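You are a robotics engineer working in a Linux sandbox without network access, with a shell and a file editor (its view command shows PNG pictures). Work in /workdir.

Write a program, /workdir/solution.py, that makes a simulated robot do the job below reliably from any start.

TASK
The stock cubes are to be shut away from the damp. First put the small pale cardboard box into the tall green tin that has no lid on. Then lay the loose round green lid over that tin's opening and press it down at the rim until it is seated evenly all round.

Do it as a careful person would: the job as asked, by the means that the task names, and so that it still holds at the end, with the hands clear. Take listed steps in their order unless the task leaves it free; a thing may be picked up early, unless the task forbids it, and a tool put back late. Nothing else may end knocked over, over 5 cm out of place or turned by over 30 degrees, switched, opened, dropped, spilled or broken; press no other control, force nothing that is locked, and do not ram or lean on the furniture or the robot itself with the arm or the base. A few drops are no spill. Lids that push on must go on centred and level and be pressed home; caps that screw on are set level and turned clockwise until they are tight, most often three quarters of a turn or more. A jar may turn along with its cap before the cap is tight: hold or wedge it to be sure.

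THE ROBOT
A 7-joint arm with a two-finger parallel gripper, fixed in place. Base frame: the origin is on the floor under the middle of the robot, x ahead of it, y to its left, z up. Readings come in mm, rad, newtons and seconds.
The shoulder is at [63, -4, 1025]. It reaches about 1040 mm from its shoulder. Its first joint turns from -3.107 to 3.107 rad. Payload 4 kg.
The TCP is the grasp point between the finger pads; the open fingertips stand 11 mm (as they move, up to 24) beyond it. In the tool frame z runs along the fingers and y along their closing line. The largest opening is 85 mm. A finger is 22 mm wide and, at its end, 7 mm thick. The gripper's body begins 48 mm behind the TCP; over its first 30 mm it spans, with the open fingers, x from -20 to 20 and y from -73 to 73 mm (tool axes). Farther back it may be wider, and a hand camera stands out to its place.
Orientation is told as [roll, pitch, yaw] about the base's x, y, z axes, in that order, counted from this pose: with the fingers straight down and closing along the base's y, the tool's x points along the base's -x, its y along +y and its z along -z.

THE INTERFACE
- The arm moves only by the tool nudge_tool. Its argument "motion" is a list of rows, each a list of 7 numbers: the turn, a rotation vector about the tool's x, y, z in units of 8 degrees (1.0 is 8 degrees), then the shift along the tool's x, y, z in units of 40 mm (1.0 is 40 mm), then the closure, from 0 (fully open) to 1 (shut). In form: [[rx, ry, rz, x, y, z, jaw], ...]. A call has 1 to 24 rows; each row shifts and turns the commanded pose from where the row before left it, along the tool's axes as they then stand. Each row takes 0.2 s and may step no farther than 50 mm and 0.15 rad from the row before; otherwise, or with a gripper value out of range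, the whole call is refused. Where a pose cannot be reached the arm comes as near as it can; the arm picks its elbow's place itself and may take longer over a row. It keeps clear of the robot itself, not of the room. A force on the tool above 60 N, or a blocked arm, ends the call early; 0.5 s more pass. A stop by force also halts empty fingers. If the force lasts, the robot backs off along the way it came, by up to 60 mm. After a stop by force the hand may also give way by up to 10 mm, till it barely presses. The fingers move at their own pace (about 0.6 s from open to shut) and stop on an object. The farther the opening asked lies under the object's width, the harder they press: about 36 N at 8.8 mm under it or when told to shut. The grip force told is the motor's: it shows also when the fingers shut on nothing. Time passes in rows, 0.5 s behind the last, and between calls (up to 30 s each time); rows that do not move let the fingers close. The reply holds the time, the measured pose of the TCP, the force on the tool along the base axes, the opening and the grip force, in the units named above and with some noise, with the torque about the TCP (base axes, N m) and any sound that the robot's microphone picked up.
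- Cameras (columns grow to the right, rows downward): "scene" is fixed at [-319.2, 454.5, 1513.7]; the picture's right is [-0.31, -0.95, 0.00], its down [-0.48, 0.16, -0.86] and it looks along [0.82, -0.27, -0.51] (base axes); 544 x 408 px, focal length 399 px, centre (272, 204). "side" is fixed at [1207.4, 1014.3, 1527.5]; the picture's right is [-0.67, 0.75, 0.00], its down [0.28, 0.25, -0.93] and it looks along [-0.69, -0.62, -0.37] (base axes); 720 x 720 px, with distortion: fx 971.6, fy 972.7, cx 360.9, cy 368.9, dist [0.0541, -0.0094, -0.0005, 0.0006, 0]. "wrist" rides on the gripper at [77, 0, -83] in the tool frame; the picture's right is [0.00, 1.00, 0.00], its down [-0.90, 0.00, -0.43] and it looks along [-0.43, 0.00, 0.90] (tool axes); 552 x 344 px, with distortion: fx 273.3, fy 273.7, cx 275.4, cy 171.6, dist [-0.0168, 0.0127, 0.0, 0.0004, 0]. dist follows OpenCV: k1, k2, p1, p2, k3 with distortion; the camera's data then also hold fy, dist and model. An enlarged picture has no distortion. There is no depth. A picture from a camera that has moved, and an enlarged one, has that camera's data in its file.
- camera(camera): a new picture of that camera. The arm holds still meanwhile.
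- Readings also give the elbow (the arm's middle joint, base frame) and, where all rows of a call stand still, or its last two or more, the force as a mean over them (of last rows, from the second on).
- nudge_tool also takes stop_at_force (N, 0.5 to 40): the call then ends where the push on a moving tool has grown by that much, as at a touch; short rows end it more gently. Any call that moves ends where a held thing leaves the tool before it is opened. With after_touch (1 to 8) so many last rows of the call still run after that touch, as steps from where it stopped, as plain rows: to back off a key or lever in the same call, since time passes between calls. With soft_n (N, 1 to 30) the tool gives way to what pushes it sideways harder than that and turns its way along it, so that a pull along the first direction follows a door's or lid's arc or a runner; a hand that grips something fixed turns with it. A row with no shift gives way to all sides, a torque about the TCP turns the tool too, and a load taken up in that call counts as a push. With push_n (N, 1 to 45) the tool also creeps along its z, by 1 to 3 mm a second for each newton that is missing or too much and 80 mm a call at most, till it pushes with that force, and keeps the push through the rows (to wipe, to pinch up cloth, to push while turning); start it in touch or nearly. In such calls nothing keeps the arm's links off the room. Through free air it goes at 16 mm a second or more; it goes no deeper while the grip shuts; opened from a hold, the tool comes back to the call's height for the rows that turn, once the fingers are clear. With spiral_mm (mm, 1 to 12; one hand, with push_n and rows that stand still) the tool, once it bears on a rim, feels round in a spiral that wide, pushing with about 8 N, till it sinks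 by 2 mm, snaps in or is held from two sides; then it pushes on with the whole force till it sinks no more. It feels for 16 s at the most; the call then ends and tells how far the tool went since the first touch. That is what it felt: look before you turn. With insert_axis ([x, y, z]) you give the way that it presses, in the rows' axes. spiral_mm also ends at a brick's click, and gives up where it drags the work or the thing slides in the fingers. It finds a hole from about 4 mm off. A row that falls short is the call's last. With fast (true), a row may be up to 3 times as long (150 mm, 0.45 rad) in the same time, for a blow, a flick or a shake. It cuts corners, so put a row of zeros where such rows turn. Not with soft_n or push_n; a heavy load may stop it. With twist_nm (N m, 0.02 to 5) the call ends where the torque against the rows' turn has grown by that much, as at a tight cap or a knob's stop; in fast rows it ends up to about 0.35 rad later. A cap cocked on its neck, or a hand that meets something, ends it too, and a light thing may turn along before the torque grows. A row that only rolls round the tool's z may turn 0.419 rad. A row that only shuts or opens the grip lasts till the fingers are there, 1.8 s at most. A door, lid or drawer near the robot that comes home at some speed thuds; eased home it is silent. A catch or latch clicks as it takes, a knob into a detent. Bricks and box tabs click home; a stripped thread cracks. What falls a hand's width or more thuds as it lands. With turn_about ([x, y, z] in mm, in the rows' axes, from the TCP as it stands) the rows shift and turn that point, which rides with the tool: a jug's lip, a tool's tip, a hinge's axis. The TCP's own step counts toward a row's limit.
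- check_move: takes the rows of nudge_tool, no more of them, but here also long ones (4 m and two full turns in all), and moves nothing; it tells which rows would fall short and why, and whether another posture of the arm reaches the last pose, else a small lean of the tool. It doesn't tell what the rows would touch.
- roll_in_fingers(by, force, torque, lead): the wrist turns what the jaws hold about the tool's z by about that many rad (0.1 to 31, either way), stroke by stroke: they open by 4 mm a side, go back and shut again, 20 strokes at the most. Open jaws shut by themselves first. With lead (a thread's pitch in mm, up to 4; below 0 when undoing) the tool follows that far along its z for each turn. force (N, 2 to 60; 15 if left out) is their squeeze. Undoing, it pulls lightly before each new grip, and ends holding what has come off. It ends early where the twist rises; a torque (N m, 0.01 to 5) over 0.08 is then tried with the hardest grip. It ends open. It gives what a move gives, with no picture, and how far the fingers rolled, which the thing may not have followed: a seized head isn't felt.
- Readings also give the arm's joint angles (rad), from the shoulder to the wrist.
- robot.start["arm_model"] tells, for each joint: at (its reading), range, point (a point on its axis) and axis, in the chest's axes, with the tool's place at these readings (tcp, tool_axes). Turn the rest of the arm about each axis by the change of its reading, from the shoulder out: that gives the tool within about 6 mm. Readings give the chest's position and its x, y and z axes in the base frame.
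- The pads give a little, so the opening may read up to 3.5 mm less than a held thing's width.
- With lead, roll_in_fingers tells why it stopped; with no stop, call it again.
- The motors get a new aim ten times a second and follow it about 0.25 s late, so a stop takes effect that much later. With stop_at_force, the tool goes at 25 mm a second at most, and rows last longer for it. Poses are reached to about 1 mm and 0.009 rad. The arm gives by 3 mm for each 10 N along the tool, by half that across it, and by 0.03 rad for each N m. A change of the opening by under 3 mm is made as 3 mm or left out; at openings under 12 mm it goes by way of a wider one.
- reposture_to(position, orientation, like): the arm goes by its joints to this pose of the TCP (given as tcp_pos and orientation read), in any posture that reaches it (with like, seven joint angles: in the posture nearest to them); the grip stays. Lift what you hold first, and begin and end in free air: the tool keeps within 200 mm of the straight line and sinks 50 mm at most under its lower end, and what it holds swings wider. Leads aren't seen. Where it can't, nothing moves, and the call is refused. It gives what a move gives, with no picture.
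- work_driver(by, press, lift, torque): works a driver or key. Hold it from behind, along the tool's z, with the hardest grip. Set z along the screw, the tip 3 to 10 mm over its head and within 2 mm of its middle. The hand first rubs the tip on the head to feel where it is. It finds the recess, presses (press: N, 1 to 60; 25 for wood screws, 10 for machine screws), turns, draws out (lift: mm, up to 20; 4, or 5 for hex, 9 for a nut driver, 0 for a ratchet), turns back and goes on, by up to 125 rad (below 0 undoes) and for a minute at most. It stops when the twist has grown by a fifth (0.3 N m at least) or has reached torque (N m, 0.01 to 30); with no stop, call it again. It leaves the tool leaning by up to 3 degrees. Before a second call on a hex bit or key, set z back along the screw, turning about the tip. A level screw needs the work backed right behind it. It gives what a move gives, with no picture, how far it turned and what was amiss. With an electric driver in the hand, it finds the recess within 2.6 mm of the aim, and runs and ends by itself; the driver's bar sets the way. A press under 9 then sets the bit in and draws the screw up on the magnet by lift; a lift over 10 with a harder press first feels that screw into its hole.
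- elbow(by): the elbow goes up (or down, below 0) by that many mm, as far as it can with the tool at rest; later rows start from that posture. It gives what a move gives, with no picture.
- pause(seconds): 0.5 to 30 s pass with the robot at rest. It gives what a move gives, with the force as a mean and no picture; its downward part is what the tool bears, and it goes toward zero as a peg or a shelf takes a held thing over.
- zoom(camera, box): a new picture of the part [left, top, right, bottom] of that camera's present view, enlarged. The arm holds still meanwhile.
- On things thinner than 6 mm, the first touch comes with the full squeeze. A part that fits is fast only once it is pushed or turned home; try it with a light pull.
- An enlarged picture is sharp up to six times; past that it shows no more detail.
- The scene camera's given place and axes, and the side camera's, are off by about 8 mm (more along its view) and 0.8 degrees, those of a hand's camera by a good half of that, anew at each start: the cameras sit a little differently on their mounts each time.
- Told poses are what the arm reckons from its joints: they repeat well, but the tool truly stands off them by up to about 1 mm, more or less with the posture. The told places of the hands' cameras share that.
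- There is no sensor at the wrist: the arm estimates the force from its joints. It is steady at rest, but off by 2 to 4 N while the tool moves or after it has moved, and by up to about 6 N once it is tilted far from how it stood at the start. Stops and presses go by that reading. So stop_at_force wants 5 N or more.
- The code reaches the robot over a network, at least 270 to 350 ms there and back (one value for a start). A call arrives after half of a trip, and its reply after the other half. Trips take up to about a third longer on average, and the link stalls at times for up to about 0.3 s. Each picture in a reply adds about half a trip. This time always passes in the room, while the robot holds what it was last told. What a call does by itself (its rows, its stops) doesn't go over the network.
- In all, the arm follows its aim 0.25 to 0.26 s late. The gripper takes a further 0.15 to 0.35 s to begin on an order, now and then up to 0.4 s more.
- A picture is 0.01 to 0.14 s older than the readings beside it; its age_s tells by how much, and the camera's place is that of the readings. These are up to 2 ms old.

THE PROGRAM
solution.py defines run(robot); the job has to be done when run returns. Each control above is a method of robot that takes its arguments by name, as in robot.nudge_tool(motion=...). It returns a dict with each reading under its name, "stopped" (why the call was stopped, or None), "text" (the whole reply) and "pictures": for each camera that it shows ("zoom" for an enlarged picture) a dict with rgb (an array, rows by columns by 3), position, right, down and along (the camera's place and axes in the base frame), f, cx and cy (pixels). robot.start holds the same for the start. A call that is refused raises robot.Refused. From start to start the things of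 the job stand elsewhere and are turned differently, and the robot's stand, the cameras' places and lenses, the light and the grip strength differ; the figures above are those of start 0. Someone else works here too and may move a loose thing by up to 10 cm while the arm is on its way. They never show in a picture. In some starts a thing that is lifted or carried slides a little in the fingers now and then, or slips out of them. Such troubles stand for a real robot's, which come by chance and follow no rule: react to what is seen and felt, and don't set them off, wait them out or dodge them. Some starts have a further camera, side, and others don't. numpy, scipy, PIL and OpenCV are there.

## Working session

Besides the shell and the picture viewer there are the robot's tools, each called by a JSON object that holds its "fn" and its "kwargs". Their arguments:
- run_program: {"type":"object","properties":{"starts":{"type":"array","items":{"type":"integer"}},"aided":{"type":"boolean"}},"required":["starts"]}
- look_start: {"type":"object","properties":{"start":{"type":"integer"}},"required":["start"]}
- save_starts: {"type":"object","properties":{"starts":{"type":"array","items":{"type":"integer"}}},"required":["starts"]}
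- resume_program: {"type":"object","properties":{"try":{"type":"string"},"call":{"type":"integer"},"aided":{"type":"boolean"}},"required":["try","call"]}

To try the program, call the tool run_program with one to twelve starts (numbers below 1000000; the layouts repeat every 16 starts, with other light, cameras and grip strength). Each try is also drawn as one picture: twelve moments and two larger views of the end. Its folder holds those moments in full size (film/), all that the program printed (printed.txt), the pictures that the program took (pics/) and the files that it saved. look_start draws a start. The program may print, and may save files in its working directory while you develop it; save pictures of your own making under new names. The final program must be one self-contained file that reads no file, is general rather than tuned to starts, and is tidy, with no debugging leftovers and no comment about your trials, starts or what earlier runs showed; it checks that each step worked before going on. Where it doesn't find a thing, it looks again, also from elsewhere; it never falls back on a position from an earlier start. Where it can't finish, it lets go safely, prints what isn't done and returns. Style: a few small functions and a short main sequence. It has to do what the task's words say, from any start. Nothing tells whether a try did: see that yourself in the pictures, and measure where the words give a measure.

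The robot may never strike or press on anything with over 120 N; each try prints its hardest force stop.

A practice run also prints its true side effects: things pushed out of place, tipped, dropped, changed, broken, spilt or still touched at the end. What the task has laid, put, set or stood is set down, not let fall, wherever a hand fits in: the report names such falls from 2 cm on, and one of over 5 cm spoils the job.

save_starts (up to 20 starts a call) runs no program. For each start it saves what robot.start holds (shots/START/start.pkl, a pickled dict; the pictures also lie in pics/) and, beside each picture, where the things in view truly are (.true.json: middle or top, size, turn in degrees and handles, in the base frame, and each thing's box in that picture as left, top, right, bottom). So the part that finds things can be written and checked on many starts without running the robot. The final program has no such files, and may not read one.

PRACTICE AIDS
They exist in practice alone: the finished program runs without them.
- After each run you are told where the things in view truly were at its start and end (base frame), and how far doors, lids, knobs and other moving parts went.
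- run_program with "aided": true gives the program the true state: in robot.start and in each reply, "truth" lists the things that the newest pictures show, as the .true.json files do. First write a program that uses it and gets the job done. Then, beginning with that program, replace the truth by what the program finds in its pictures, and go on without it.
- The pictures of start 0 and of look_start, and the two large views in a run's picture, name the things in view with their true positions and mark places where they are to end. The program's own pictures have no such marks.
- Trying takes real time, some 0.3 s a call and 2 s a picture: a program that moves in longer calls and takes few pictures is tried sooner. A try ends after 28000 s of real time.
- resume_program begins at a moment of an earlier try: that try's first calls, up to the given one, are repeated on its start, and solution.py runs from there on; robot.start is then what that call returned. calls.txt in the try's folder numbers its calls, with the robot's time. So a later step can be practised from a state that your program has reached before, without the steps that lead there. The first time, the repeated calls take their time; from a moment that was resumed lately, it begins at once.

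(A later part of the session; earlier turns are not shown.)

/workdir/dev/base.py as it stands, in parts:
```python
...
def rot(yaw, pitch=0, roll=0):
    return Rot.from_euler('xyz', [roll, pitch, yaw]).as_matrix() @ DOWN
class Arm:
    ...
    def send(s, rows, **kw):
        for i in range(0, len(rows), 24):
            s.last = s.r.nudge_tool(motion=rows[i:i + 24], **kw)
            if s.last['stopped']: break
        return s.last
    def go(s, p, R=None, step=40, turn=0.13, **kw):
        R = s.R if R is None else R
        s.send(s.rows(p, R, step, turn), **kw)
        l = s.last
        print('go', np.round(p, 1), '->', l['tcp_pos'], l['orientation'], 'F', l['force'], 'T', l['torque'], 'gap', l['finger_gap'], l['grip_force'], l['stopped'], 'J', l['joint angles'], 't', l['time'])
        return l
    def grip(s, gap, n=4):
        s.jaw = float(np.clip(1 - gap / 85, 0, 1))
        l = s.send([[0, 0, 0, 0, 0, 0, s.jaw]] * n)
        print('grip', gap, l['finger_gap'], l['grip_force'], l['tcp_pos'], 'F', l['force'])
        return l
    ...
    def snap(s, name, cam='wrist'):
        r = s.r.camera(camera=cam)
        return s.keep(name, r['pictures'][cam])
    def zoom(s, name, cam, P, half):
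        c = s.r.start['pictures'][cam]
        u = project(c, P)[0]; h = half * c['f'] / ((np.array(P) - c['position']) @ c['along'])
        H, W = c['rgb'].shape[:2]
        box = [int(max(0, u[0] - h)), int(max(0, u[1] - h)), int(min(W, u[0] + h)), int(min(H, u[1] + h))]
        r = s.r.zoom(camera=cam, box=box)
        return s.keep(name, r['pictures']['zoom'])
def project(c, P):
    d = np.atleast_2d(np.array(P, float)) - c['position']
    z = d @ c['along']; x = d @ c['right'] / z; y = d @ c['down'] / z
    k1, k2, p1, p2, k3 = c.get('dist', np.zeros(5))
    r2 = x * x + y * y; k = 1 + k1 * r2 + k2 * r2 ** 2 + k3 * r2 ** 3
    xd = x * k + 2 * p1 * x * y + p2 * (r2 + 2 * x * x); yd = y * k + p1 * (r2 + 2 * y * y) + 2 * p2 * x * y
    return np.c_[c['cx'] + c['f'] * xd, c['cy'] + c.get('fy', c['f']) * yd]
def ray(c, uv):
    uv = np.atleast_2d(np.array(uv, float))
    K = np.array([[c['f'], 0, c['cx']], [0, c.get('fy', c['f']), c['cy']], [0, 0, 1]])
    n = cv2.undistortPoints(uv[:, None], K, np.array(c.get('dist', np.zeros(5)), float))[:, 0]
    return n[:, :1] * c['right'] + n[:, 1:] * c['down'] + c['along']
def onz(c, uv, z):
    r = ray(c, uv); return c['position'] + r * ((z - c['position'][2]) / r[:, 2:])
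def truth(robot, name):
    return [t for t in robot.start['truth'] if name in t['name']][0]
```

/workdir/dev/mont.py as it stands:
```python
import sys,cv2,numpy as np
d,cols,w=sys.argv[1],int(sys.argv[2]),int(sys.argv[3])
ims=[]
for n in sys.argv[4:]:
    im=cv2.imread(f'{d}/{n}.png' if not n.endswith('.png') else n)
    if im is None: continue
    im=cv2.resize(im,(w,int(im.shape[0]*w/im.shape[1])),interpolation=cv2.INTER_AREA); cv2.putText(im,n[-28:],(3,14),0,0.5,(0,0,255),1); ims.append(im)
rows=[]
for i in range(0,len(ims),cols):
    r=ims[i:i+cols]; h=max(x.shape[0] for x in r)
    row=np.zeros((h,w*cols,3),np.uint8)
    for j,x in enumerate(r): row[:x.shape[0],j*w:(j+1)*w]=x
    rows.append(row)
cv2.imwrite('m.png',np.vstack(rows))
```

{"fn": "run_program", "kwargs": {"starts": [12], "aided": true}}

```text
start 12: the program ran to its end; ended at 38 s after 32 calls; force stops 0; side effects: none; picture: runs/004_start12/film.png
truly, at the start (base frame, mm): stock cube box middle [631.0, 129.0, 756.0], turned 152.0 degrees; stained cracker tin middle [462.0, 310.0, 894.0], turned 86.0 degrees
truly, at the end (base frame, mm): stock cube box middle [631.0, 129.0, 756.0], turned 152.0 degrees; stained cracker tin middle [462.0, 310.0, 894.0], turned 86.0 degrees
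> [253.6, 528.2, 1149.9] [0.0, -0.003, 0.351] F [1.5, 1.6, 1.7] T [-0.19, 0.16, 0.13] gap 85.3 0.0 None J [1.213, 0.689, -0.017, 0.525, 0.016, 1.925, 2.271] t 13.2
go [ 462.  310. 1150.] -> [419.0, 352.9, 1148.2] [-0.002, -0.002, 1.264] F [-0.9, 2.1, 1.4] T [-0.2, -0.05, 0.06] gap 85.3 0.0 None J [0.307, 0.85, -1.639, 0.873, 1.009, 2.051, 3.06] t 16.8
go [ 631.  129. 1150.] -> [419.1, 351.1, 1147.8] [-0.002, -0.004, 1.272] F [-0.8, 2.8, 1.4] T [-0.48, -0.08, -0.1] gap 85.3 0.0 None J [0.298, 0.848, -1.641, 0.883, 1.007, 2.047, 3.067] t 17.9
go [631. 129. 880.] -> [421.9, 348.0, 1142.7] [0.002, -0.011, 1.29] F [-0.5, 0.7, 1.9] T [-0.02, -0.01, -0.06] gap 85.3 0.0 None J [0.276, 0.874, -1.696, 0.911, 1.037, 2.051, 3.063] t 19.5
grip 50 50.0 0.0 [421.8, 348.2, 1142.9] F [-0.4, 0.8, 1.8]
go [631. 129. 790.] -> [425.0, 342.9, 1134.7] [-0.005, -0.014, 1.318] F [0.2, 1.9, 2.2] T [-0.22, -0.01, -0.15] gap 50.4 0.1 None J [0.25, 0.902, -1.752, 0.958, 1.073, 2.049, 3.061] t 23.5
grip 18 18.1 0.1 [424.9, 342.9, 1134.8] F [0.2, 1.9, 2.2]
go [ 631.  129. 1180.] -> [425.4, 340.9, 1133.8] [-0.005, -0.014, 1.318] F [0.3, 2.1, 2.8] T [-0.26, 0.11, -0.13] gap 18.1 0.1 None J [0.243, 0.902, -1.754, 0.967, 1.072, 2.047, 3.06] t 27.3
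go [ 462.  310. 1170.] -> [425.4, 341.0, 1133.7] [-0.002, -0.021, 1.325] F [-0.1, 1.3, 1.5] T [-0.12, 0.02, -0.09] gap 18.1 0.1 None J [0.234, 0.904, -1.761, 0.974, 1.068, 2.04, 3.065] t 29.0
go [ 462.  310. 1060.] -> [424.5, 340.5, 1131.4] [-0.008, -0.025, 1.34] F [0.8, 1.2, 1.9] T [-0.06, 0.17, -0.07] gap 18.3 0.0 None J [0.232, 0.918, -1.794, 0.993, 1.094, 2.047, 3.061] t 30.7
go [462. 310. 995.] -> [424.7, 339.8, 1129.7] [-0.009, -0.024, 1.349] F [0.0, 0.8, 1.7] T [-0.07, -0.12, 0.05] gap 18.1 0.1 None J [0.227, 0.922, -1.798, 1.002, 1.093, 2.044, 3.065] t 32.4
grip 34 34.4 0.1 [424.7, 339.7, 1129.7] F [0.0, 0.7, 1.8]
time: 35.8
tcp_pos: [424.7, 339.7, 1129.7]
orientation: [-0.009, -0.024, 1.349]
force: [0.0, 0.7, 1.8]
mean force: [0.04, 0.75, 1.81]
torque: [-0.08, -0.13, 0.05]
finger_gap: 34.4
grip_force: 0.1
joint angles: [0.227, 0.922, -1.798, 1.002, 1.093, 2.044, 3.065]
elbow: [386.0, 61.9, 1283.9]
joints allow a turn about the tool's z of: [6.283, 0.0]
chest position: [0.2, -0.1, 1024.8]
chest axes: [[1.0, 0.0, 0.0], [0.0, 1.0, 0.0], [0.0, 0.0, 1.0]]
go [ 462.  310. 1150.] -> [423.7, 339.4, 1129.8] [-0.009, -0.025, 1.358] F [0.1, 1.6, 1.6] T [-0.08, -0.14, 0.11] gap 34.0 0.1 None J [0.225, 0.922, -1.799, 1.005, 1.091, 2.044, 3.07] t 36.8
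```

```bash
cd /workdir; head -8 runs/004_start12/printed.txt | cut -c1-250; python3 dev/mont.py runs/004_start12 3 552 lid_side lid_scene z_lid2 w_lid0 w_lid1 w_lid2
```

```text
go [ 254.  530. 1150.] -> [253.7, 529.8, 1150.1] [0.002, 0.001, 0.351] F [0.7, 1.7, 1.1] T [-0.1, 0.03, -0.02] gap 85.3 0.1 None J [1.21, 0.698, -0.024, 0.508, 0.016, 1.936, 2.269] t 3.5
go [254. 530. 900.] -> [254.7, 529.5, 900.7] [0.002, 0.0, 0.349] F [0.6, 1.0, 2.2] T [-0.05, 0.14, -0.06] gap 85.3 0.1 None J [1.215, 0.721, -0.002, 1.279, 0.0, 1.14, 2.276] t 6.3
go [254. 530. 800.] -> [253.9, 530.6, 800.0] [-0.005, 0.0, 0.351] F [-0.4, 0.6, 1.0] T [0.15, -0.15, 0.11] gap 85.3 0.1 None J [1.22, 0.855, 0.0, 1.372, 0.003, 0.92, 2.271] t 8.4
go [ 254.  530. 1150.] -> [253.6, 528.2, 1149.9] [0.0, -0.003, 0.351] F [1.5, 1.6, 1.7] T [-0.19, 0.16, 0.13] gap 85.3 0.0 None J [1.213, 0.689, -0.017, 0.525, 0.016, 1.925, 2.271] t 13.2
go [ 462.  310. 1150.] -> [419.0, 352.9, 1148.2] [-0.002, -0.002, 1.264] F [-0.9, 2.1, 1.4] T [-0.2, -0.05, 0.06] gap 85.3 0.0 None J [0.307, 0.85, -1.639, 0.873, 1.009, 2.051, 3.06] t 16.8
go [ 631.  129. 1150.] -> [419.1, 351.1, 1147.8] [-0.002, -0.004, 1.272] F [-0.8, 2.8, 1.4] T [-0.48, -0.08, -0.1] gap 85.3 0.0 None J [0.298, 0.848, -1.641, 0.883, 1.007, 2.047, 3.067] t 17.9
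go [631. 129. 880.] -> [421.9, 348.0, 1142.7] [0.002, -0.011, 1.29] F [-0.5, 0.7, 1.9] T [-0.02, -0.01, -0.06] gap 85.3 0.0 None J [0.276, 0.874, -1.696, 0.911, 1.037, 2.051, 3.063] t 19.5
grip 50 50.0 0.0 [421.8, 348.2, 1142.9] F [-0.4, 0.8, 1.8]
```

View /workdir/m.png

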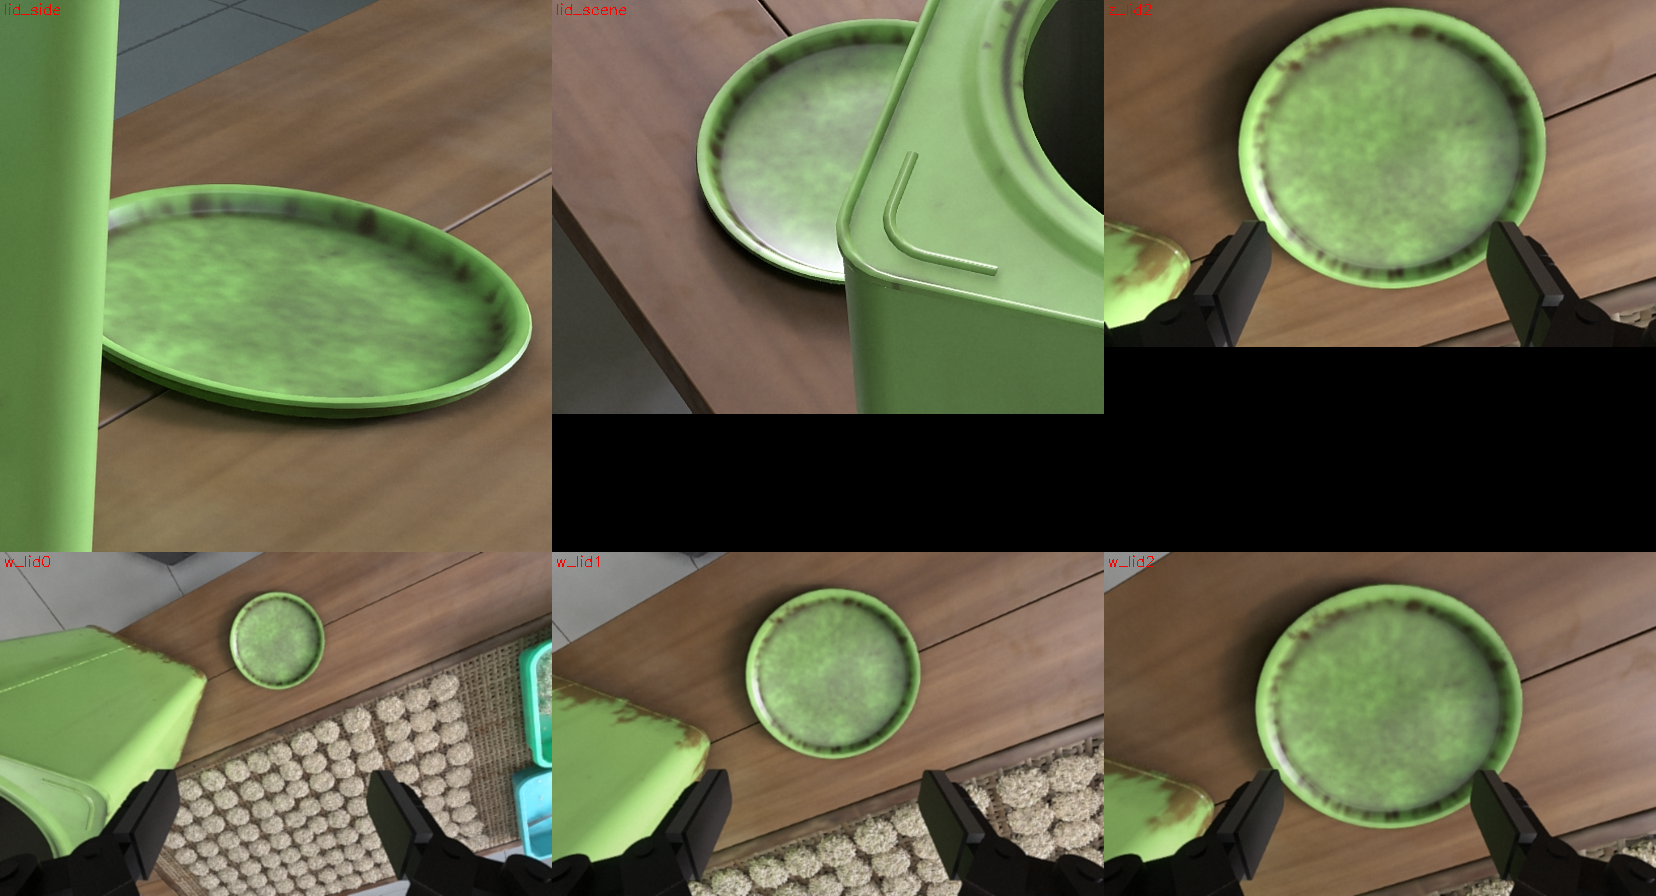

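```bash
cd /workdir; cat > dev/m2.py <<'EOF'
import sys; sys.path.insert(0,'dev')
from base import *
from scipy.optimize import least_squares
from scipy.ndimage import map_coordinates
d='runs/004_start12/'
obs=[]
for n in ('w_lid0','w_lid1','w_lid2','z_lid2'):
    c=pickle.load(open(d+n+'.pkl','rb'))
    im=c['rgb'].astype(float); g=im[...,1]-im[...,0]
    an=np.radians(np.arange(0,360,4)); rs=np.arange(70,95,0.1)
    P=np.stack([254+np.cos(an)[:,None]*rs,530+np.sin(an)[:,None]*rs,np.full((len(an),len(rs)),730.)],-1)
    uv=project(c,P.reshape(-1,3)).reshape(len(an),len(rs),2)
    pr=map_coordinates(g,[uv[...,1],uv[...,0]],order=1)
    from scipy.ndimage import gaussian_filter1d
    dd=gaussian_filter1d(pr,5,axis=1,order=1); j=dd.argmin(1)
    e=uv[np.arange(len(an)),j]
    obs.append((c,e))
    print(n,c['f'],c['rgb'].shape,(c['position']-c['tcp'])@c['R'])
    for z in (728,731,734):
        Q=onz(c,e,z)[:,:2]
        s=least_squares(lambda x:np.linalg.norm(Q-x[:2],axis=1)-x[2],[254,530,80],loss='cauchy',f_scale=0.3)
        print('  ',z,s.x.round(2),np.median(abs(s.fun)).round(2))
EOF
python3 dev/m2.py
python3 - <<'EOF'
import pickle,numpy as np
from scipy.spatial.transform import Rotation as Rot
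def fk(m,q):
    R=np.eye(3); t=np.zeros(3)
    for a,p,dq in zip(m['axis'],m['point'],np.array(q)-m['at']):
        a=np.array(a)/np.linalg.norm(a); Ri=Rot.from_rotvec(a*dq).as_matrix(); p=np.array(p)
        t=t+R@(p-Ri@p); R=R@Ri
    return R@m['tcp']+t+[0,0,1024.8], R@np.array(m['tool_axes']).T
m=pickle.load(open('/workdir/shots/12/start.pkl','rb'))['arm_model']
print(fk(m,[1.22, 0.855, 0.0, 1.372, 0.003, 0.92, 2.271]))
print(fk(m,[0.307, 0.85, -1.639, 0.873, 1.009, 2.051, 3.06]))
print(m)
EOF
```

```text
w_lid0 273.3 (344, 552, 3) [ 77.45252727   0.59400958 -82.62156602]
   728 [256.32 534.54  85.  ] 0.25
   731 [255.87 534.36  84.49] 0.25
   734 [255.42 534.17  83.99] 0.25
w_lid1 273.3 (344, 552, 3) [ 77.84042633   0.60940302 -82.19894559]
   728 [254.21 535.5   83.92] 0.15
   731 [253.35 535.12  82.94] 0.15
   734 [252.49 534.74  81.95] 0.14
w_lid2 273.3 (344, 552, 3) [ 77.19794747   0.48627053 -82.40346138]
   728 [253.29 535.93  83.12] 0.15
   731 [251.89 535.33  81.5 ] 0.14
   734 [250.49 534.72  79.89] 0.14
z_lid2 314.4 (347, 552, 3) [ 77.16356377   0.5786723  -82.70392715]
   728 [253.46 535.97  83.18] 0.18
   731 [252.06 535.37  81.57] 0.17
   734 [250.65 534.77  79.95] 0.17
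(array([253.50265987, 530.65304242, 799.56165535]), array([[-9.38967719e-01, -3.44005607e-01,  1.94669535e-04],
       [-3.44000611e-01,  9.38950632e-01, -5.96366883e-03],
       [ 1.86870053e-03, -5.66675877e-03, -9.99982223e-01]]))
(array([ 418.87039624,  353.19382012, 1148.12523915]), array([[-3.00586826e-01, -9.53753927e-01,  1.12151491e-03],
       [-9.53753443e-01,  3.00588103e-01,  1.20840182e-03],
       [-1.48968199e-03, -7.06518979e-04, -9.99998666e-01]]))
{'at': [1.45351, 0.18623, 0.01152, 0.95749, -0.00244, 1.99788, 1.6989], 'range': [[-3.05433, 3.05433], [-2.19911, 2.19911], [-3.05433, 3.05433], [0.03491, 2.53073], [-3.05433, 3.05433], [-2.04204, 2.04204], [-3.05433, 3.05433]], 'point': [[60.0, 0.0, -128.4], [65.3, -0.6, 0.0], [76.2, 37.3, 206.7], [74.5, 76.8, 413.5], [92.3, 265.8, 499.8], [104.4, 361.5, 543.6], [104.2, 361.5, 376.2]], 'axis': [[0.0, 0.0, 1.0], [-0.9931, 0.117, 0.0], [-0.0217, -0.1839, -0.9827], [-0.9917, 0.1283, -0.0021], [-0.1159, -0.9028, -0.4141], [-0.9919, 0.1272, 0.0001], [0.0002, 0.0001, 1.0]], 'slides': [False, False, False, False, False, False, False], 'tcp': [104.2, 361.5, 234.1], 'tool_axes': [[-1.0, -0.0005, 0.0002], [-0.0005, 1.0, -0.0001], [-0.0002, -0.0001, -1.0]]}
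```

```bash
cd /workdir; cat >> dev/base.py <<'EOF'
def azim(p): return np.arctan2(p[1], p[0] - 60)
def travel(a, p, yaw, lean=0.0, step=45):
    """yaw taken in the range that joint 7 allows; lean = outward lean"""
    p = np.array(p, float)
    def full(p, yaw, lean):
        az = azim(p)
        return Rot.from_rotvec(lean * np.array([np.sin(az), -np.cos(az), 0])).as_matrix() @ rot(yaw)
    yaw = azim(p) + (yaw - azim(p)) % (2 * np.pi) - 2 * np.pi
    y0 = a.last['orientation'][2]; guess = azim(a.p) + a.last['joint angles'][6] - np.pi
    y0 += 2 * np.pi * np.round((guess - y0) / (2 * np.pi))
    az = azim(a.p); l0 = np.arcsin(a.R[:2, 2] @ [np.cos(az), np.sin(az)])
    n = max(1, int(np.ceil(max(np.linalg.norm(p - a.p) / step, np.hypot(yaw - y0, lean - l0) / 0.13))))
    rows = []; p0, R0 = a.p, a.R
    for i in range(1, n + 1):
        t = i / n; pi = a.p + t * (p - a.p); Ri = full(pi, y0 + t * (yaw - y0), l0 + t * (lean - l0))
        rows += a.rows(pi, Ri, 50, 0.149, p0, R0); p0, R0 = pi, Ri
    l = a.send(rows)
    print('travel', np.round(p, 1), '->', l['tcp_pos'], l['orientation'], 'F', l['force'], l['stopped'], 'J', l['joint angles'], 't', l['time'])
EOF
cat > dev/e2.py <<'EOF'
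def run(robot):
    a = Arm(robot)
    tin = np.array(truth(robot, 'tin')['centre']); b = truth(robot, 'box'); box = np.array(b['centre'])
    yaw = np.radians(b['yaw']); 
    if np.array([np.cos(yaw), np.sin(yaw)]) @ (box - tin)[:2] > 0: yaw += np.pi
    for k, y in enumerate((20, -70, -160, -250)):
        travel(a, [*tin[:2], 1160], np.radians(y)); a.snap(f'w_tin{k}')
    R = rot(yaw)
    travel(a, [*box[:2], 1130], yaw); a.snap('w_box0')
    a.go([*box[:2], 880], R); a.snap('w_box1')
    a.grip(50)
    a.go([*box[:2], 790], R, stop_at_force=15)
    a.grip(18); a.snap('w_box2')
    a.go([*box[:2], 1000], R); a.snap('w_box3')
    travel(a, [*box[:2], 1165], yaw, 0.15)
    travel(a, [*tin[:2], 1165], yaw); a.snap('w_box4')
    a.go([*tin[:2], 1060], R); a.snap('w_box5')
    a.go([*tin[:2], 1000], R, stop_at_force=10); a.snap('w_box6')
    a.zoom('in_side', 'side', [*tin[:2], 1068], 150)
    print(a.grip(34)['text'])
    a.go([*tin[:2], 1150], R); a.snap('w_box7')
EOF
cat dev/base.py dev/e2.py > solution.py
```

```text
(no output)
```

{"fn": "run_program", "kwargs": {"starts": [12], "aided": true}}

```text
start 12: the program ran to its end; ended at 52 s after 29 calls; force stops 0; side effects: none; picture: runs/005_start12/film.png
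truly, at the start (base frame, mm): stock cube box middle [631.0, 129.0, 756.0], turned 152.0 degrees; stained cracker tin middle [462.0, 310.0, 894.0], turned 86.0 degrees
truly, at the end (base frame, mm): stock cube box middle [463.0, 309.0, 760.0], turned 152.0 degrees; stained cracker tin middle [462.0, 310.0, 894.0], turned 86.0 degrees
truly, parts that move: dial turns from 0 (shut) to 355 (open) degrees: 0 at the start, 0 to 0 on the way, 0 at the end
[0.0, -0.002, -2.794] F [0.1, 1.0, 0.0] None J [0.995, 0.552, 0.785, 0.845, -0.396, 1.866, -0.061] t 10.9
travel [ 462.  310. 1160.] -> [462.2, 309.7, 1159.6] [0.003, -0.002, 1.917] F [1.1, 0.7, -0.4] None J [1.101, 0.627, 1.138, 0.848, -0.607, 1.934, -1.513] t 14.9
travel [ 631.  129. 1130.] -> [631.5, 130.3, 1130.2] [-0.007, 0.002, 2.658] F [-0.8, 0.0, 1.7] None J [0.422, 0.801, 0.894, 0.478, -0.665, 1.99, -0.504] t 18.4
go [631. 129. 880.] -> [630.9, 127.5, 880.3] [0.0, -0.002, 2.65] F [0.6, 0.7, 0.4] T [-0.07, 0.14, -0.03] gap 85.3 0.1 None J [0.63, 0.915, 0.892, 1.232, -0.695, 1.302, -0.258] t 22.1
grip 50 50.0 0.0 [630.9, 127.7, 880.3] F [0.7, 0.8, 0.5]
go [631. 129. 790.] -> [630.6, 128.1, 789.9] [0.0, -0.002, 2.65] F [0.3, 1.3, 1.8] T [-0.13, -0.02, 0.05] gap 50.0 0.1 None J [0.621, 1.03, 0.834, 1.316, -0.778, 1.133, -0.197] t 29.3
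grip 18 23.7 14.2 [630.5, 128.5, 790.4] F [1.3, 1.3, 0.9]
go [ 631.  129. 1000.] -> [631.0, 129.0, 998.6] [0.004, 0.0, 2.656] F [0.3, 0.7, 0.6] T [0.04, 0.17, -0.04] gap 23.7 13.8 None J [0.597, 0.808, 0.913, 1.004, -0.606, 1.571, -0.351] t 34.8
travel [ 631.  129. 1165.] -> [630.3, 128.5, 1164.5] [-0.105, 0.11, 2.644] F [1.3, 1.0, -0.2] None J [0.518, 0.667, 0.925, 0.667, -0.613, 1.824, -0.461] t 37.1
travel [ 462.  310. 1165.] -> [462.8, 309.6, 1165.7] [-0.002, 0.007, 2.649] F [1.5, 0.8, 0.2] None J [1.065, 0.59, 1.002, 0.829, -0.518, 1.911, -0.833] t 40.0
go [ 462.  310. 1060.] -> [461.2, 309.4, 1059.8] [0.004, 0.0, 2.651] F [0.8, 1.5, 0.0] T [-0.03, 0.02, 0.02] gap 23.7 14.1 None J [1.18, 0.604, 1.011, 1.206, -0.499, 1.587, -0.759] t 42.3
go [ 462.  310. 1000.] -> [461.6, 310.6, 999.9] [0.005, 0.0, 2.651] F [0.1, 0.9, 1.4] T [-0.01, 0.02, -0.01] gap 23.7 14.4 None J [1.192, 0.639, 0.977, 1.349, -0.52, 1.424, -0.726] t 46.1
grip 34 34.4 0.0 [462.0, 310.5, 1000.3] F [0.1, 0.4, 0.9]
time: 49.4
tcp_pos: [462.0, 310.5, 1000.3]
orientation: [0.0, -0.004, 2.658]
force: [0.1, 0.4, 0.9]
mean force: [0.12, 0.55, 0.85]
torque: [-0.03, 0.07, 0.06]
finger_gap: 34.4
grip_force: 0.0
joint angles: [1.189, 0.635, 0.974, 1.351, -0.522, 1.422, -0.716]
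elbow: [162.1, 232.9, 1360.2]
joints allow a turn about the tool's z of: [2.793, -4.887]
chest position: [0.2, -0.1, 1024.8]
chest axes: [[1.0, 0.0, 0.0], [0.0, 1.0, 0.0], [0.0, 0.0, 1.0]]
heard: thud
go [ 462.  310. 1150.] -> [461.6, 310.3, 1149.8] [0.002, -0.002, 2.651] F [0.7, 0.7, 1.0] T [0.14, 0.06, -0.02] gap 34.4 0.1 None J [1.079, 0.585, 0.981, 0.89, -0.499, 1.862, -0.829] t 51.5
```

```bash
cd /workdir; python3 dev/mont.py runs/005_start12 3 500 w_tin0 w_tin2 w_box0 w_box1 w_box2 w_box3 w_box4 in_side w_box7
```

```text
(no output)
```

View /workdir/m.png

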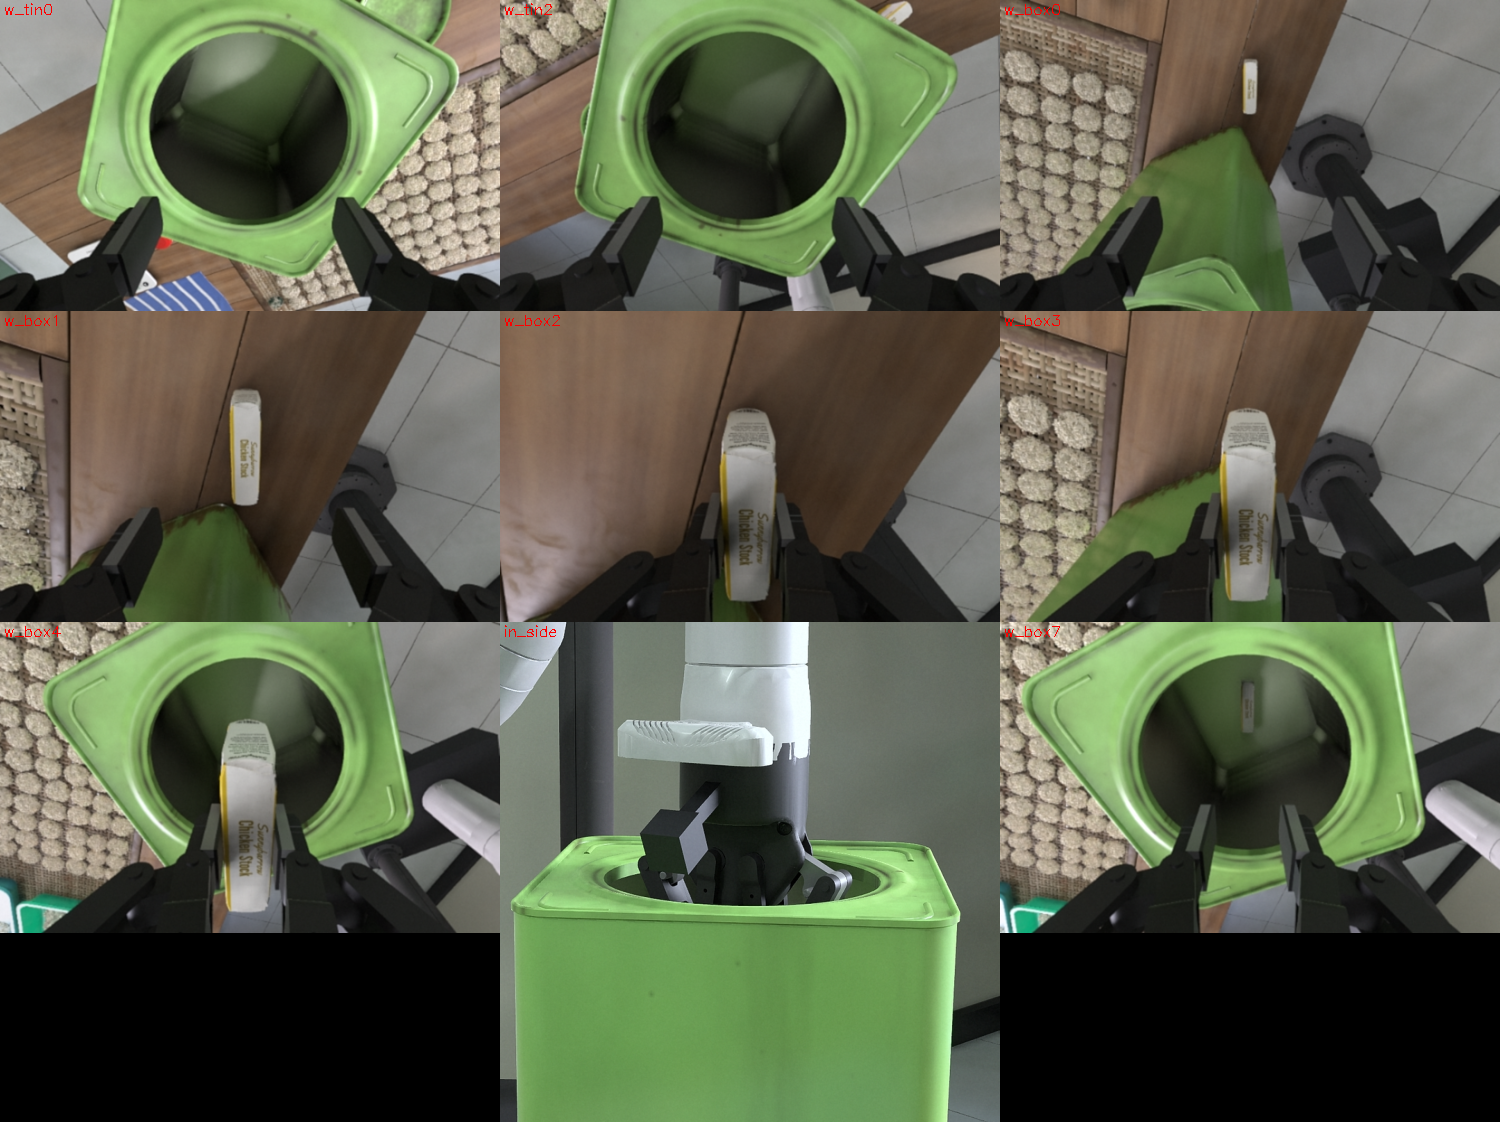

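```bash
cd /workdir; cat > dev/m3.py <<'EOF'
import sys; sys.path.insert(0,'dev')
from base import *
from scipy.optimize import least_squares
from scipy.ndimage import map_coordinates, gaussian_filter1d
def edges(c,C,r0,r1,g):
    an=np.radians(np.arange(0,360,4)); rs=np.arange(r0,r1,0.1)
    P=np.stack([C[0]+np.cos(an)[:,None]*rs,C[1]+np.sin(an)[:,None]*rs,np.full((len(an),len(rs)),C[2])],-1)
    uv=project(c,P.reshape(-1,3)).reshape(len(an),len(rs),2)
    pr=map_coordinates(g,[uv[...,1],uv[...,0]],order=1,mode='nearest')
    dd=gaussian_filter1d(pr,5,axis=1,order=1); j=dd.argmax(1)
    return uv[np.arange(len(an)),j]
obs=[]
for n in ('004_start12/w_lid0','004_start12/w_lid1','004_start12/w_lid2'):
    c=pickle.load(open('runs/'+n+'.pkl','rb')); im=c['rgb'].astype(float)
    obs.append((1,c,edges(c,[254,535,730],70,95,im[...,0]-im[...,1])))
for n in ['005_start12/w_tin%d'%k for k in range(4)]+['005_start12/w_box7','003_start12/w_tin1']:
    c=pickle.load(open('runs/'+n+'.pkl','rb')); im=c['rgb'].astype(float)
    obs.append((0,c,edges(c,[462,310,1060],62,90,im[...,1])))
    print(((c['position']-c['tcp'])@c['R']).round(2),(np.array([c['right'],c['down'],c['along']])@c['R']).round(4).ravel())
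def fix(c,x):
    A=np.array([c['right'],c['down'],c['along']]).T
    A2=A@Rot.from_rotvec(x[3:6]).as_matrix()
    return dict(c,position=c['position']+A@x[:3],right=A2[:,0],down=A2[:,1],along=A2[:,2])
def res(x):
    out=[]
    for k,c,e in obs:
        C=x[6+4*k:10+4*k]; c2=fix(c,x)
        out.append((np.linalg.norm(onz(c2,e,C[2])[:,:2]-C[:2],axis=1)-C[3])*273/(c2['position'][2]-C[2]))
    return np.concatenate(out+[x[:3]/4*0.3,x[3:6]/0.008*0.3,[(x[12]-731)/1]])
s=least_squares(res,[0]*6+[462,310,1060,78,254,535,731,83],loss='cauchy',f_scale=0.5,x_scale=[1]*3+[.005]*3+[1]*8)
print(s.x[:3].round(2),np.degrees(s.x[3:6]).round(2),s.x[6:].round(2),np.median(abs(s.fun)))
print(np.sqrt(np.diag(np.linalg.inv(s.jac.T@s.jac))).round(3)*0.5)
print([np.median(abs(s.fun[90*i:90*i+90])).round(2) for i in range(len(obs))])
EOF
python3 dev/m3.py
```

```text
[ 77.72   0.77 -83.92] [ 9.500e-03  1.000e+00 -6.000e-04 -9.031e-01  8.400e-03 -4.293e-01
 -4.293e-01  4.600e-03  9.031e-01]
[ 77.36  -0.73 -82.66] [ 2.800e-03  1.000e+00 -2.000e-04 -9.026e-01  2.500e-03 -4.304e-01
 -4.304e-01  1.400e-03  9.027e-01]
[ 76.61  -1.12 -82.75] [ 0.0039  0.9999 -0.0012 -0.9025  0.003  -0.4306 -0.4306  0.0028  0.9026]
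[ 76.08  -0.1  -82.65] [ 0.0029  1.     -0.0015 -0.9028  0.0021 -0.4302 -0.4301  0.0025  0.9028]
[ 76.28  -0.42 -82.35] [ 1.000e-03  1.000e+00 -2.000e-03 -9.035e-01  1.000e-04 -4.288e-01
 -4.288e-01  2.200e-03  9.035e-01]
[ 77.68  -1.04 -83.51] [ 0.0035  0.9999 -0.0015 -0.9027  0.0025 -0.4303 -0.4303  0.0029  0.9027]
[ 0.08  2.07 -7.36] [0.14 0.41 0.2 ] [ 461.02  311.25 1058.03   82.52  252.99  537.73  730.95   85.44] 0.2454959757997538
[1.1560e+00 1.1810e+00 7.5950e-01 5.0000e-04 6.5000e-03 1.3500e-02
 4.2000e-02 4.2500e-02 3.1700e+00 1.3475e+00 1.1980e+00 4.6050e-01
 5.0800e-01 1.2750e-01]
[np.float64(0.16), np.float64(0.16), np.float64(0.19), np.float64(0.45), np.float64(0.26), np.float64(0.23), np.float64(0.35), np.float64(0.56), np.float64(0.29)]
```

```bash
cd /workdir; python3 - <<'EOF'
s=open('dev/base.py').read()
s=s.replace("""        r = s.r.camera(camera=cam)
""","""        r = s.r.camera(camera=cam)
        if 'tcp_pos' in r: s.last = r
""")
s+='''
def probe(a, name, depth=20, step=0.8, f=6):
    l = a.send(a.rows(a.p - [0, 0, depth], a.R, step), stop_at_force=f)
    t = [x for x in l['text'].split('\\n') if 'heard' in x]
    p = a.r.pause(seconds=0.5); a.last = p
    print('probe', name, l['tcp_pos'], l['force'], l['stopped'], t, '| rest', p['tcp_pos'], p['force'], p['torque'])
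'''
open('dev/base.py','w').write(s)
EOF
cat > dev/e3.py <<'EOF'
def run(robot):
    a = Arm(robot)
    tin = np.array([461.5, 310.7]); lid = np.array([253, 537.7])
    yaw = np.radians(20); R = rot(yaw); ey = R[:2, 1]; ex = R[:2, 0]
    travel(a, [*tin, 1130], yaw); a.grip(0)
    a.go([*(tin + 100 * ey), 1105], R); probe(a, 'plate r100'); a.go(a.p + [0, 0, 12], R)
    a.go([*(tin + 77 * ey), 1105], R); probe(a, 'neck r70-84'); a.go(a.p + [0, 0, 12], R)
    a.go([*(tin + 73 * ey), 1105], R); probe(a, 'neck r66-80'); a.go([*a.p[:2], 1130], R)
    travel(a, [*lid, 1130], yaw)
    a.go([*lid, 765], R); probe(a, 'lid floor', 30); a.go([*lid, 775], R)
    a.go([*(lid + 82 * ey), 768], R); probe(a, 'lid rim'); a.go([*a.p[:2], 775], R)
    a.go([*(lid + 105 * ey), 760], R); probe(a, 'table', 25); a.go([*a.p[:2], 790], R)
    a.grip(30)
    a.go([*(lid + 81 * ey), 790], R); a.snap('w0')
    a.go([*(lid + 81 * ey), 749], R, step=10); a.snap('w1')
    a.grip(0, 6); a.snap('w2')
    a.go(a.p + [0, 0, 40], R, step=10); a.snap('w3')
    a.go([*a.p[:2], 1140], R); a.snap('w4')
    travel(a, [*(tin + 81 * ey), 1130], yaw); a.snap('w5')
    a.zoom('s0', 'side', [*tin, 1085], 130)
    a.zoom('s1', 'side', a.p - [0, 0, 20], 30)
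EOF
cat dev/base.py dev/e3.py > solution.py
```

```text
(no output)
```

{"fn": "run_program", "kwargs": {"starts": [12]}}

```text
start 12: the program ran to its end; ended at 93 s after 45 calls; force stops 0; side effects: none; picture: runs/006_start12/film.png
truly, at the start (base frame, mm): stock cube box middle [631.0, 129.0, 756.0], turned 152.0 degrees; stained cracker tin middle [462.0, 310.0, 894.0], turned 86.0 degrees
truly, at the end (base frame, mm): stock cube box middle [631.0, 129.0, 756.0], turned 152.0 degrees; stained cracker tin middle [494.0, 273.0, 894.0], turned 88.0 degrees; stained tin lid middle [412.0, 483.0, 726.0], turned -86.0 degrees; drying rice cake middle [546.0, 551.0, 727.0], turned 153.0 degrees; drying rice cake middle [508.0, 589.0, 728.0], turned 157.0 degrees; drying rice cake middle [591.0, 507.0, 727.0], turned 109.0 degrees
, 0.12, -0.01] gap 0.0 20.0 None J [1.262, 0.899, 0.073, 1.375, -0.075, 0.867, 2.323] t 51.5
go [225.  614.8 768. ] -> [224.9, 615.9, 769.0] [0.0, -0.002, 0.351] F [2.3, 1.9, 0.7] T [-0.12, 0.3, -0.01] gap 0.0 19.3 None J [1.347, 1.047, 0.094, 1.045, -0.093, 1.052, 2.236] t 52.9
probe lid rim [224.6, 614.9, 752.4] [0.7, 1.1, 3.1] stopped in row 24: the force on the tool changed by as much as was asked; the commanded pose now lies on the row's line, as far along as the tool got [] | rest [224.6, 615.0, 752.4] [0.6, 0.8, 3.0] [-0.11, 0.15, 0.12]
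go [224.6 615.  775. ] -> [224.6, 615.4, 774.7] [0.002, 0.0, 0.351] F [-0.2, -0.4, 1.2] T [0.22, -0.02, -0.08] gap 0.0 19.7 None J [1.342, 1.037, 0.082, 1.047, -0.08, 1.059, 2.231] t 61.3
go [217.1 636.4 760. ] -> [217.4, 636.3, 760.9] [0.0, -0.002, 0.351] F [0.0, 0.5, 2.0] T [0.0, -0.21, -0.15] gap 0.0 19.2 None J [1.358, 1.103, 0.08, 0.942, -0.079, 1.098, 2.206] t 62.4
probe table [216.7, 636.3, 743.9] [-0.4, 0.1, 2.4] stopped in row 7: the force on the tool changed by as much as was asked; the commanded pose now lies on the row's line, as far along as the tool got [] | rest [216.8, 636.5, 743.9] [-0.3, 0.4, 1.7] [0.02, -0.06, 0.04]
go [216.8 636.5 790. ] -> [217.3, 636.8, 790.2] [-0.003, -0.002, 0.342] F [0.0, 1.5, 1.1] T [-0.04, -0.04, 0.01] gap 0.0 19.4 None J [1.353, 1.068, 0.066, 0.92, -0.061, 1.155, 2.187] t 73.0
grip 30 30.0 0.0 [216.8, 636.4, 789.3] F [0.2, 1.9, 1.3]
go [225.3 613.8 790. ] -> [226.6, 613.5, 790.5] [-0.004, -0.003, 0.351] F [0.6, 1.0, 0.9] T [-0.09, 0.05, -0.2] gap 30.0 0.2 None J [1.33, 1.014, 0.058, 1.04, -0.051, 1.087, 2.217] t 76.3
go [225.3 613.8 749. ] -> [224.3, 613.8, 748.9] [-0.002, 0.007, 0.351] F [0.9, 1.9, 2.3] T [-0.09, 0.05, -0.02] gap 30.0 0.1 None J [1.332, 1.075, 0.061, 1.054, -0.068, 1.019, 2.225] t 78.8
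grip 0 8.0 23.9 [224.2, 614.1, 748.6] F [1.4, 1.6, 2.2]
go [224.2 614.1 788.6] -> [224.2, 614.3, 789.0] [0.003, 0.004, 0.351] F [1.5, -0.2, -0.3] T [0.23, 0.29, -0.2] gap 7.6 23.7 None J [1.326, 1.016, 0.052, 1.042, -0.056, 1.082, 2.22] t 84.3
go [ 224.2  614.3 1140. ] -> [224.1, 613.0, 1087.2] [0.004, 0.0, 0.349] F [1.2, 0.9, 1.4] T [-0.01, 0.22, -0.04] gap 7.6 23.6 None J [1.307, 1.012, 0.042, 0.063, -0.042, 2.063, 2.185] t 87.7
travel [ 433.8  386.8 1130. ] -> [403.8, 417.3, 1125.3] [0.004, -0.004, 0.349] F [0.7, 1.4, 0.6] stopped in row 7: the held thing left the tool; the commanded pose is now the measured one J [0.913, 0.576, 0.08, 0.812, -0.045, 1.751, 2.637] t 90.8
```

```bash
cd /workdir; grep probe runs/006_start12/printed.txt | sed 's/: the force on.*got//' | cut -c1-200; python3 dev/mont.py runs/006_start12 3 500 w1 w2 w3 w4 w5 film/10*.png; ls runs/006_start12/film
```

```text
probe plate r100 [427.3, 405.1, 1091.7] [0.3, 1.5, 2.3] stopped in row 23 [] | rest [427.4, 405.1, 1091.7] [0.5, 1.6, 1.9] [-0.17, -0.01, 0.09]
probe neck r70-84 [435.5, 383.1, 1091.7] [0.4, 0.8, 1.9] stopped in row 24 [] | rest [435.6, 383.0, 1091.7] [0.5, 0.8, 1.5] [0.24, 0.18, -0.15]
probe neck r66-80 [436.3, 380.1, 1085.9] [0.8, 2.5, 2.0] None [] | rest [436.3, 380.1, 1085.9] [0.9, 2.5, 2.3] [-0.4, 0.05, 0.14]
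probe lid floor [252.6, 538.6, 744.9] [1.5, 1.1, 1.1] stopped in row 7 [] | rest [252.6, 538.6, 744.9] [1.5, 1.1, 0.9] [-0.02, 0.42, 0.04]
probe lid rim [224.6, 614.9, 752.4] [0.7, 1.1, 3.1] stopped in row 24 [] | rest [224.6, 615.0, 752.4] [0.6, 0.8, 3.0] [-0.11, 0.15, 0.12]
probe table [216.7, 636.3, 743.9] [-0.4, 0.1, 2.4] stopped in row 7 [] | rest [216.8, 636.5, 743.9] [-0.3, 0.4, 1.7] [0.02, -0.06, 0.04]
00_0s.png
01_7s.png
02_14s.png
03_32s.png
04_38s.png
05_47s.png
06_53s.png
07_59s.png
08_68s.png
09_82s.png
10_88s.png
11_93s.png[ WARN:0@0.064] global loadsave.cpp:275 findDecoder imread_('film/10*.png'): can't open/read file: check file path/integrity
```

View /workdir/m.png

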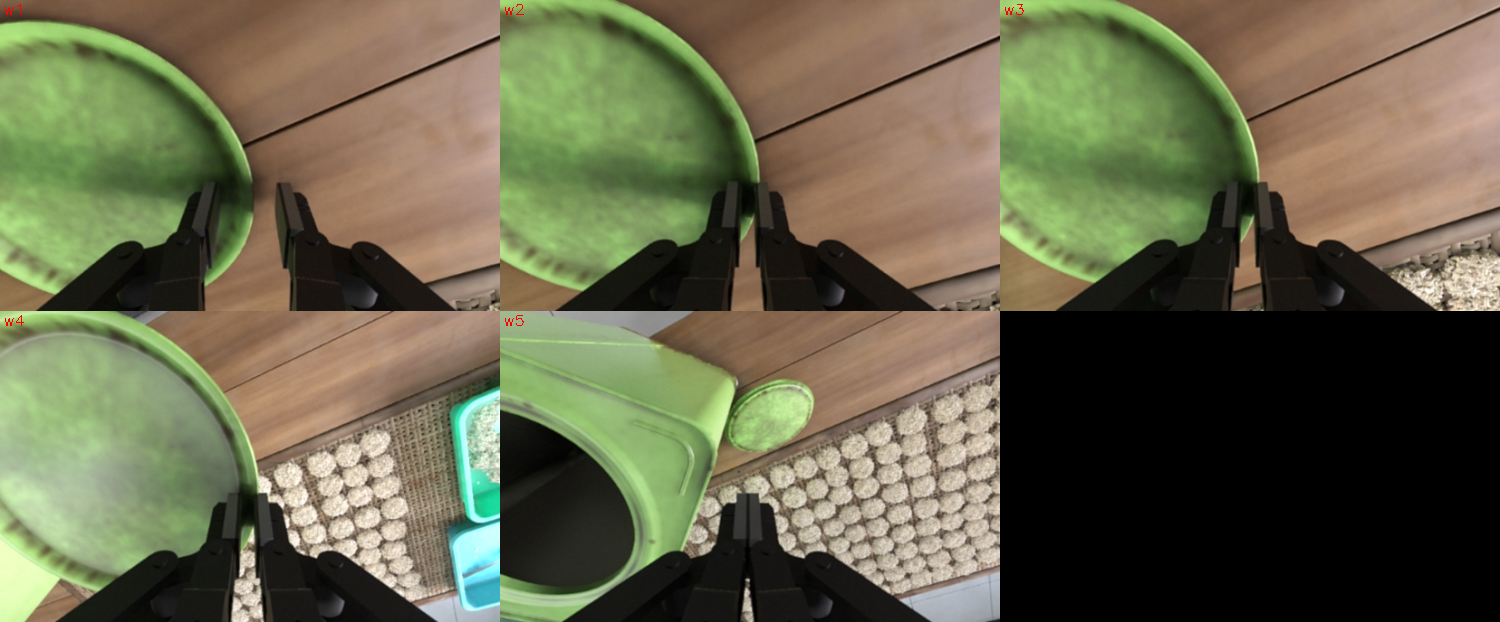

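```bash
cd /workdir; cat >> dev/base.py <<'EOF'
def fixcam(c, x):
    A = np.array([c['right'], c['down'], c['along']]).T
    A2 = A @ Rot.from_rotvec(x[3:6]).as_matrix()
    return dict(c, position=c['position'] + A @ np.array(x[:3]), right=A2[:, 0], down=A2[:, 1], along=A2[:, 2])
EOF
cat > dev/m4.py <<'EOF'
import sys; sys.path.insert(0,'dev')
from base import *
from scipy.optimize import least_squares
X=[0,1.5,-5.5,*np.radians([.14,.41,.2])]
def outline(c):
    im=cv2.GaussianBlur(c['rgb'].astype(np.float32),(0,0),0.8)
    m=((im[...,1]-im[...,0])>5).astype(np.uint8)
    dark=cv2.dilate((im.max(2)<55).astype(np.uint8),np.ones((7,7)))
    ct=max(cv2.findContours(m,cv2.RETR_EXTERNAL,cv2.CHAIN_APPROX_NONE)[0],key=cv2.contourArea)[:,0]
    ok=(ct[:,0]>2)&(ct[:,1]>2)&(ct[:,0]<549)&(ct[:,1]<341)&(dark[ct[:,1],ct[:,0]]==0)
    return ct[ok].astype(float)
def lidpose(c,r=85.5,side=1,X=X):
    e=outline(c); c2=fixcam(c,X); R=c['R']
    o=(c2['position']-c['tcp'])@R; d=ray(c2,e)@R
    def res(x):
        n=np.array([np.tan(x[3]),np.tan(x[4]),1]); n/=np.linalg.norm(n)
        t=((x[:3]-o)@n)/(d@n); P=o+d*t[:,None]
        return (np.linalg.norm(P-x[:3],axis=1)-r)*273/t
    best=min((least_squares(res,[0,-side*81*np.cos(a),20+81*np.sin(a),0,side*a],loss='cauchy') for a in (0,.3,.6)),key=lambda s:s.cost)
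    return best.x[:3].round(1),np.degrees(best.x[3:]).round(1),np.median(abs(best.fun)).round(2)
if __name__=='__main__':
    for n in sys.argv[2:]:
        c=pickle.load(open(f'{sys.argv[1]}/{n}.pkl','rb')); print(n,lidpose(c))
EOF
python3 dev/m4.py runs/006_start12 w0 w1 w2 w3 w4
```

```text
w0 (array([  1.7, -79.9,  62.7]), array([ 0.1, -0.4]), np.float64(0.27))
w1 (array([ -1. , -81.2,  21.1]), array([-1.1, -0.1]), np.float64(0.28))
w2 (array([  7.7, -79.2,  32.4]), array([-6.1, -4.8]), np.float64(1.42))
w3 (array([ 11. , -79. ,  26.3]), array([-0.8,  3.6]), np.float64(0.27))
w4 (array([  8.9, -76.2,  29.8]), array([-7.1, 13.2]), np.float64(1.05))
```

```bash
cd /workdir; cat >> dev/base.py <<'EOF'
def need_lean(p):
    r = np.hypot(p[0] - 60, p[1])
    for lean in np.arange(0, 0.8, 0.01):
        dr, dz = r - 309.5 * np.sin(lean), p[2] + 309.5 * np.cos(lean) - 1025
        d = np.hypot(dr, dz)
        if d < 720 and np.arctan2(dz, dr) - np.arccos((d * d + 314 ** 2 - 420 ** 2) / (628 * d)) + np.pi / 2 - lean < 1.96:
            return lean
    return 0.8
def must(a, p):
    assert np.linalg.norm(a.p - p) < 5, ('short', a.p, p)
def showtruth(a):
    print('   truth', [(t['name'], t['centre'], t['yaw'], t['tilt'], t['size']) for t in a.last.get('truth', []) if 'lid' in t['name']])
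EOF
cat > dev/e4.py <<'EOF'
def run(robot):
    a = Arm(robot)
    lid = np.array([253, 537.7])
    az = azim(lid); u = np.array([np.cos(az), np.sin(az)])
    yaw = az - np.pi / 2; R = rot(yaw)
    g = lid - 82 * u
    travel(a, [*g, 1130], yaw); a.grip(28)
    r = robot.elbow(by=100); a.last = r; print(r['joint angles'], r['time'])
    a.go([*g, 790], R); a.snap('w0'); showtruth(a)
    for k, z in enumerate((746, 748.5)):
        a.go([*g, z], R, step=8)
        a.grip(0, 6); a.snap(f'a{k}0')
        a.go(a.p + [0, 0, 50], R, step=10); a.snap(f'a{k}1'); showtruth(a)
        a.zoom(f's{k}1', 'side', [*lid, 770], 110)
        a.last = robot.pause(seconds=8); a.snap(f'a{k}2'); showtruth(a)
        a.go(a.p + [0, 0, 200], R); a.go(a.p - [0, 0, 200], R); a.snap(f'a{k}3'); showtruth(a)
        a.zoom(f's{k}3', 'side', [*lid, 770], 110)
        a.go([*g, z + 1], R, step=8); a.grip(28); a.go([*g, 790], R); a.snap(f'a{k}4')
EOF
cat dev/base.py dev/e4.py > solution.py
```

```text
(no output)
```

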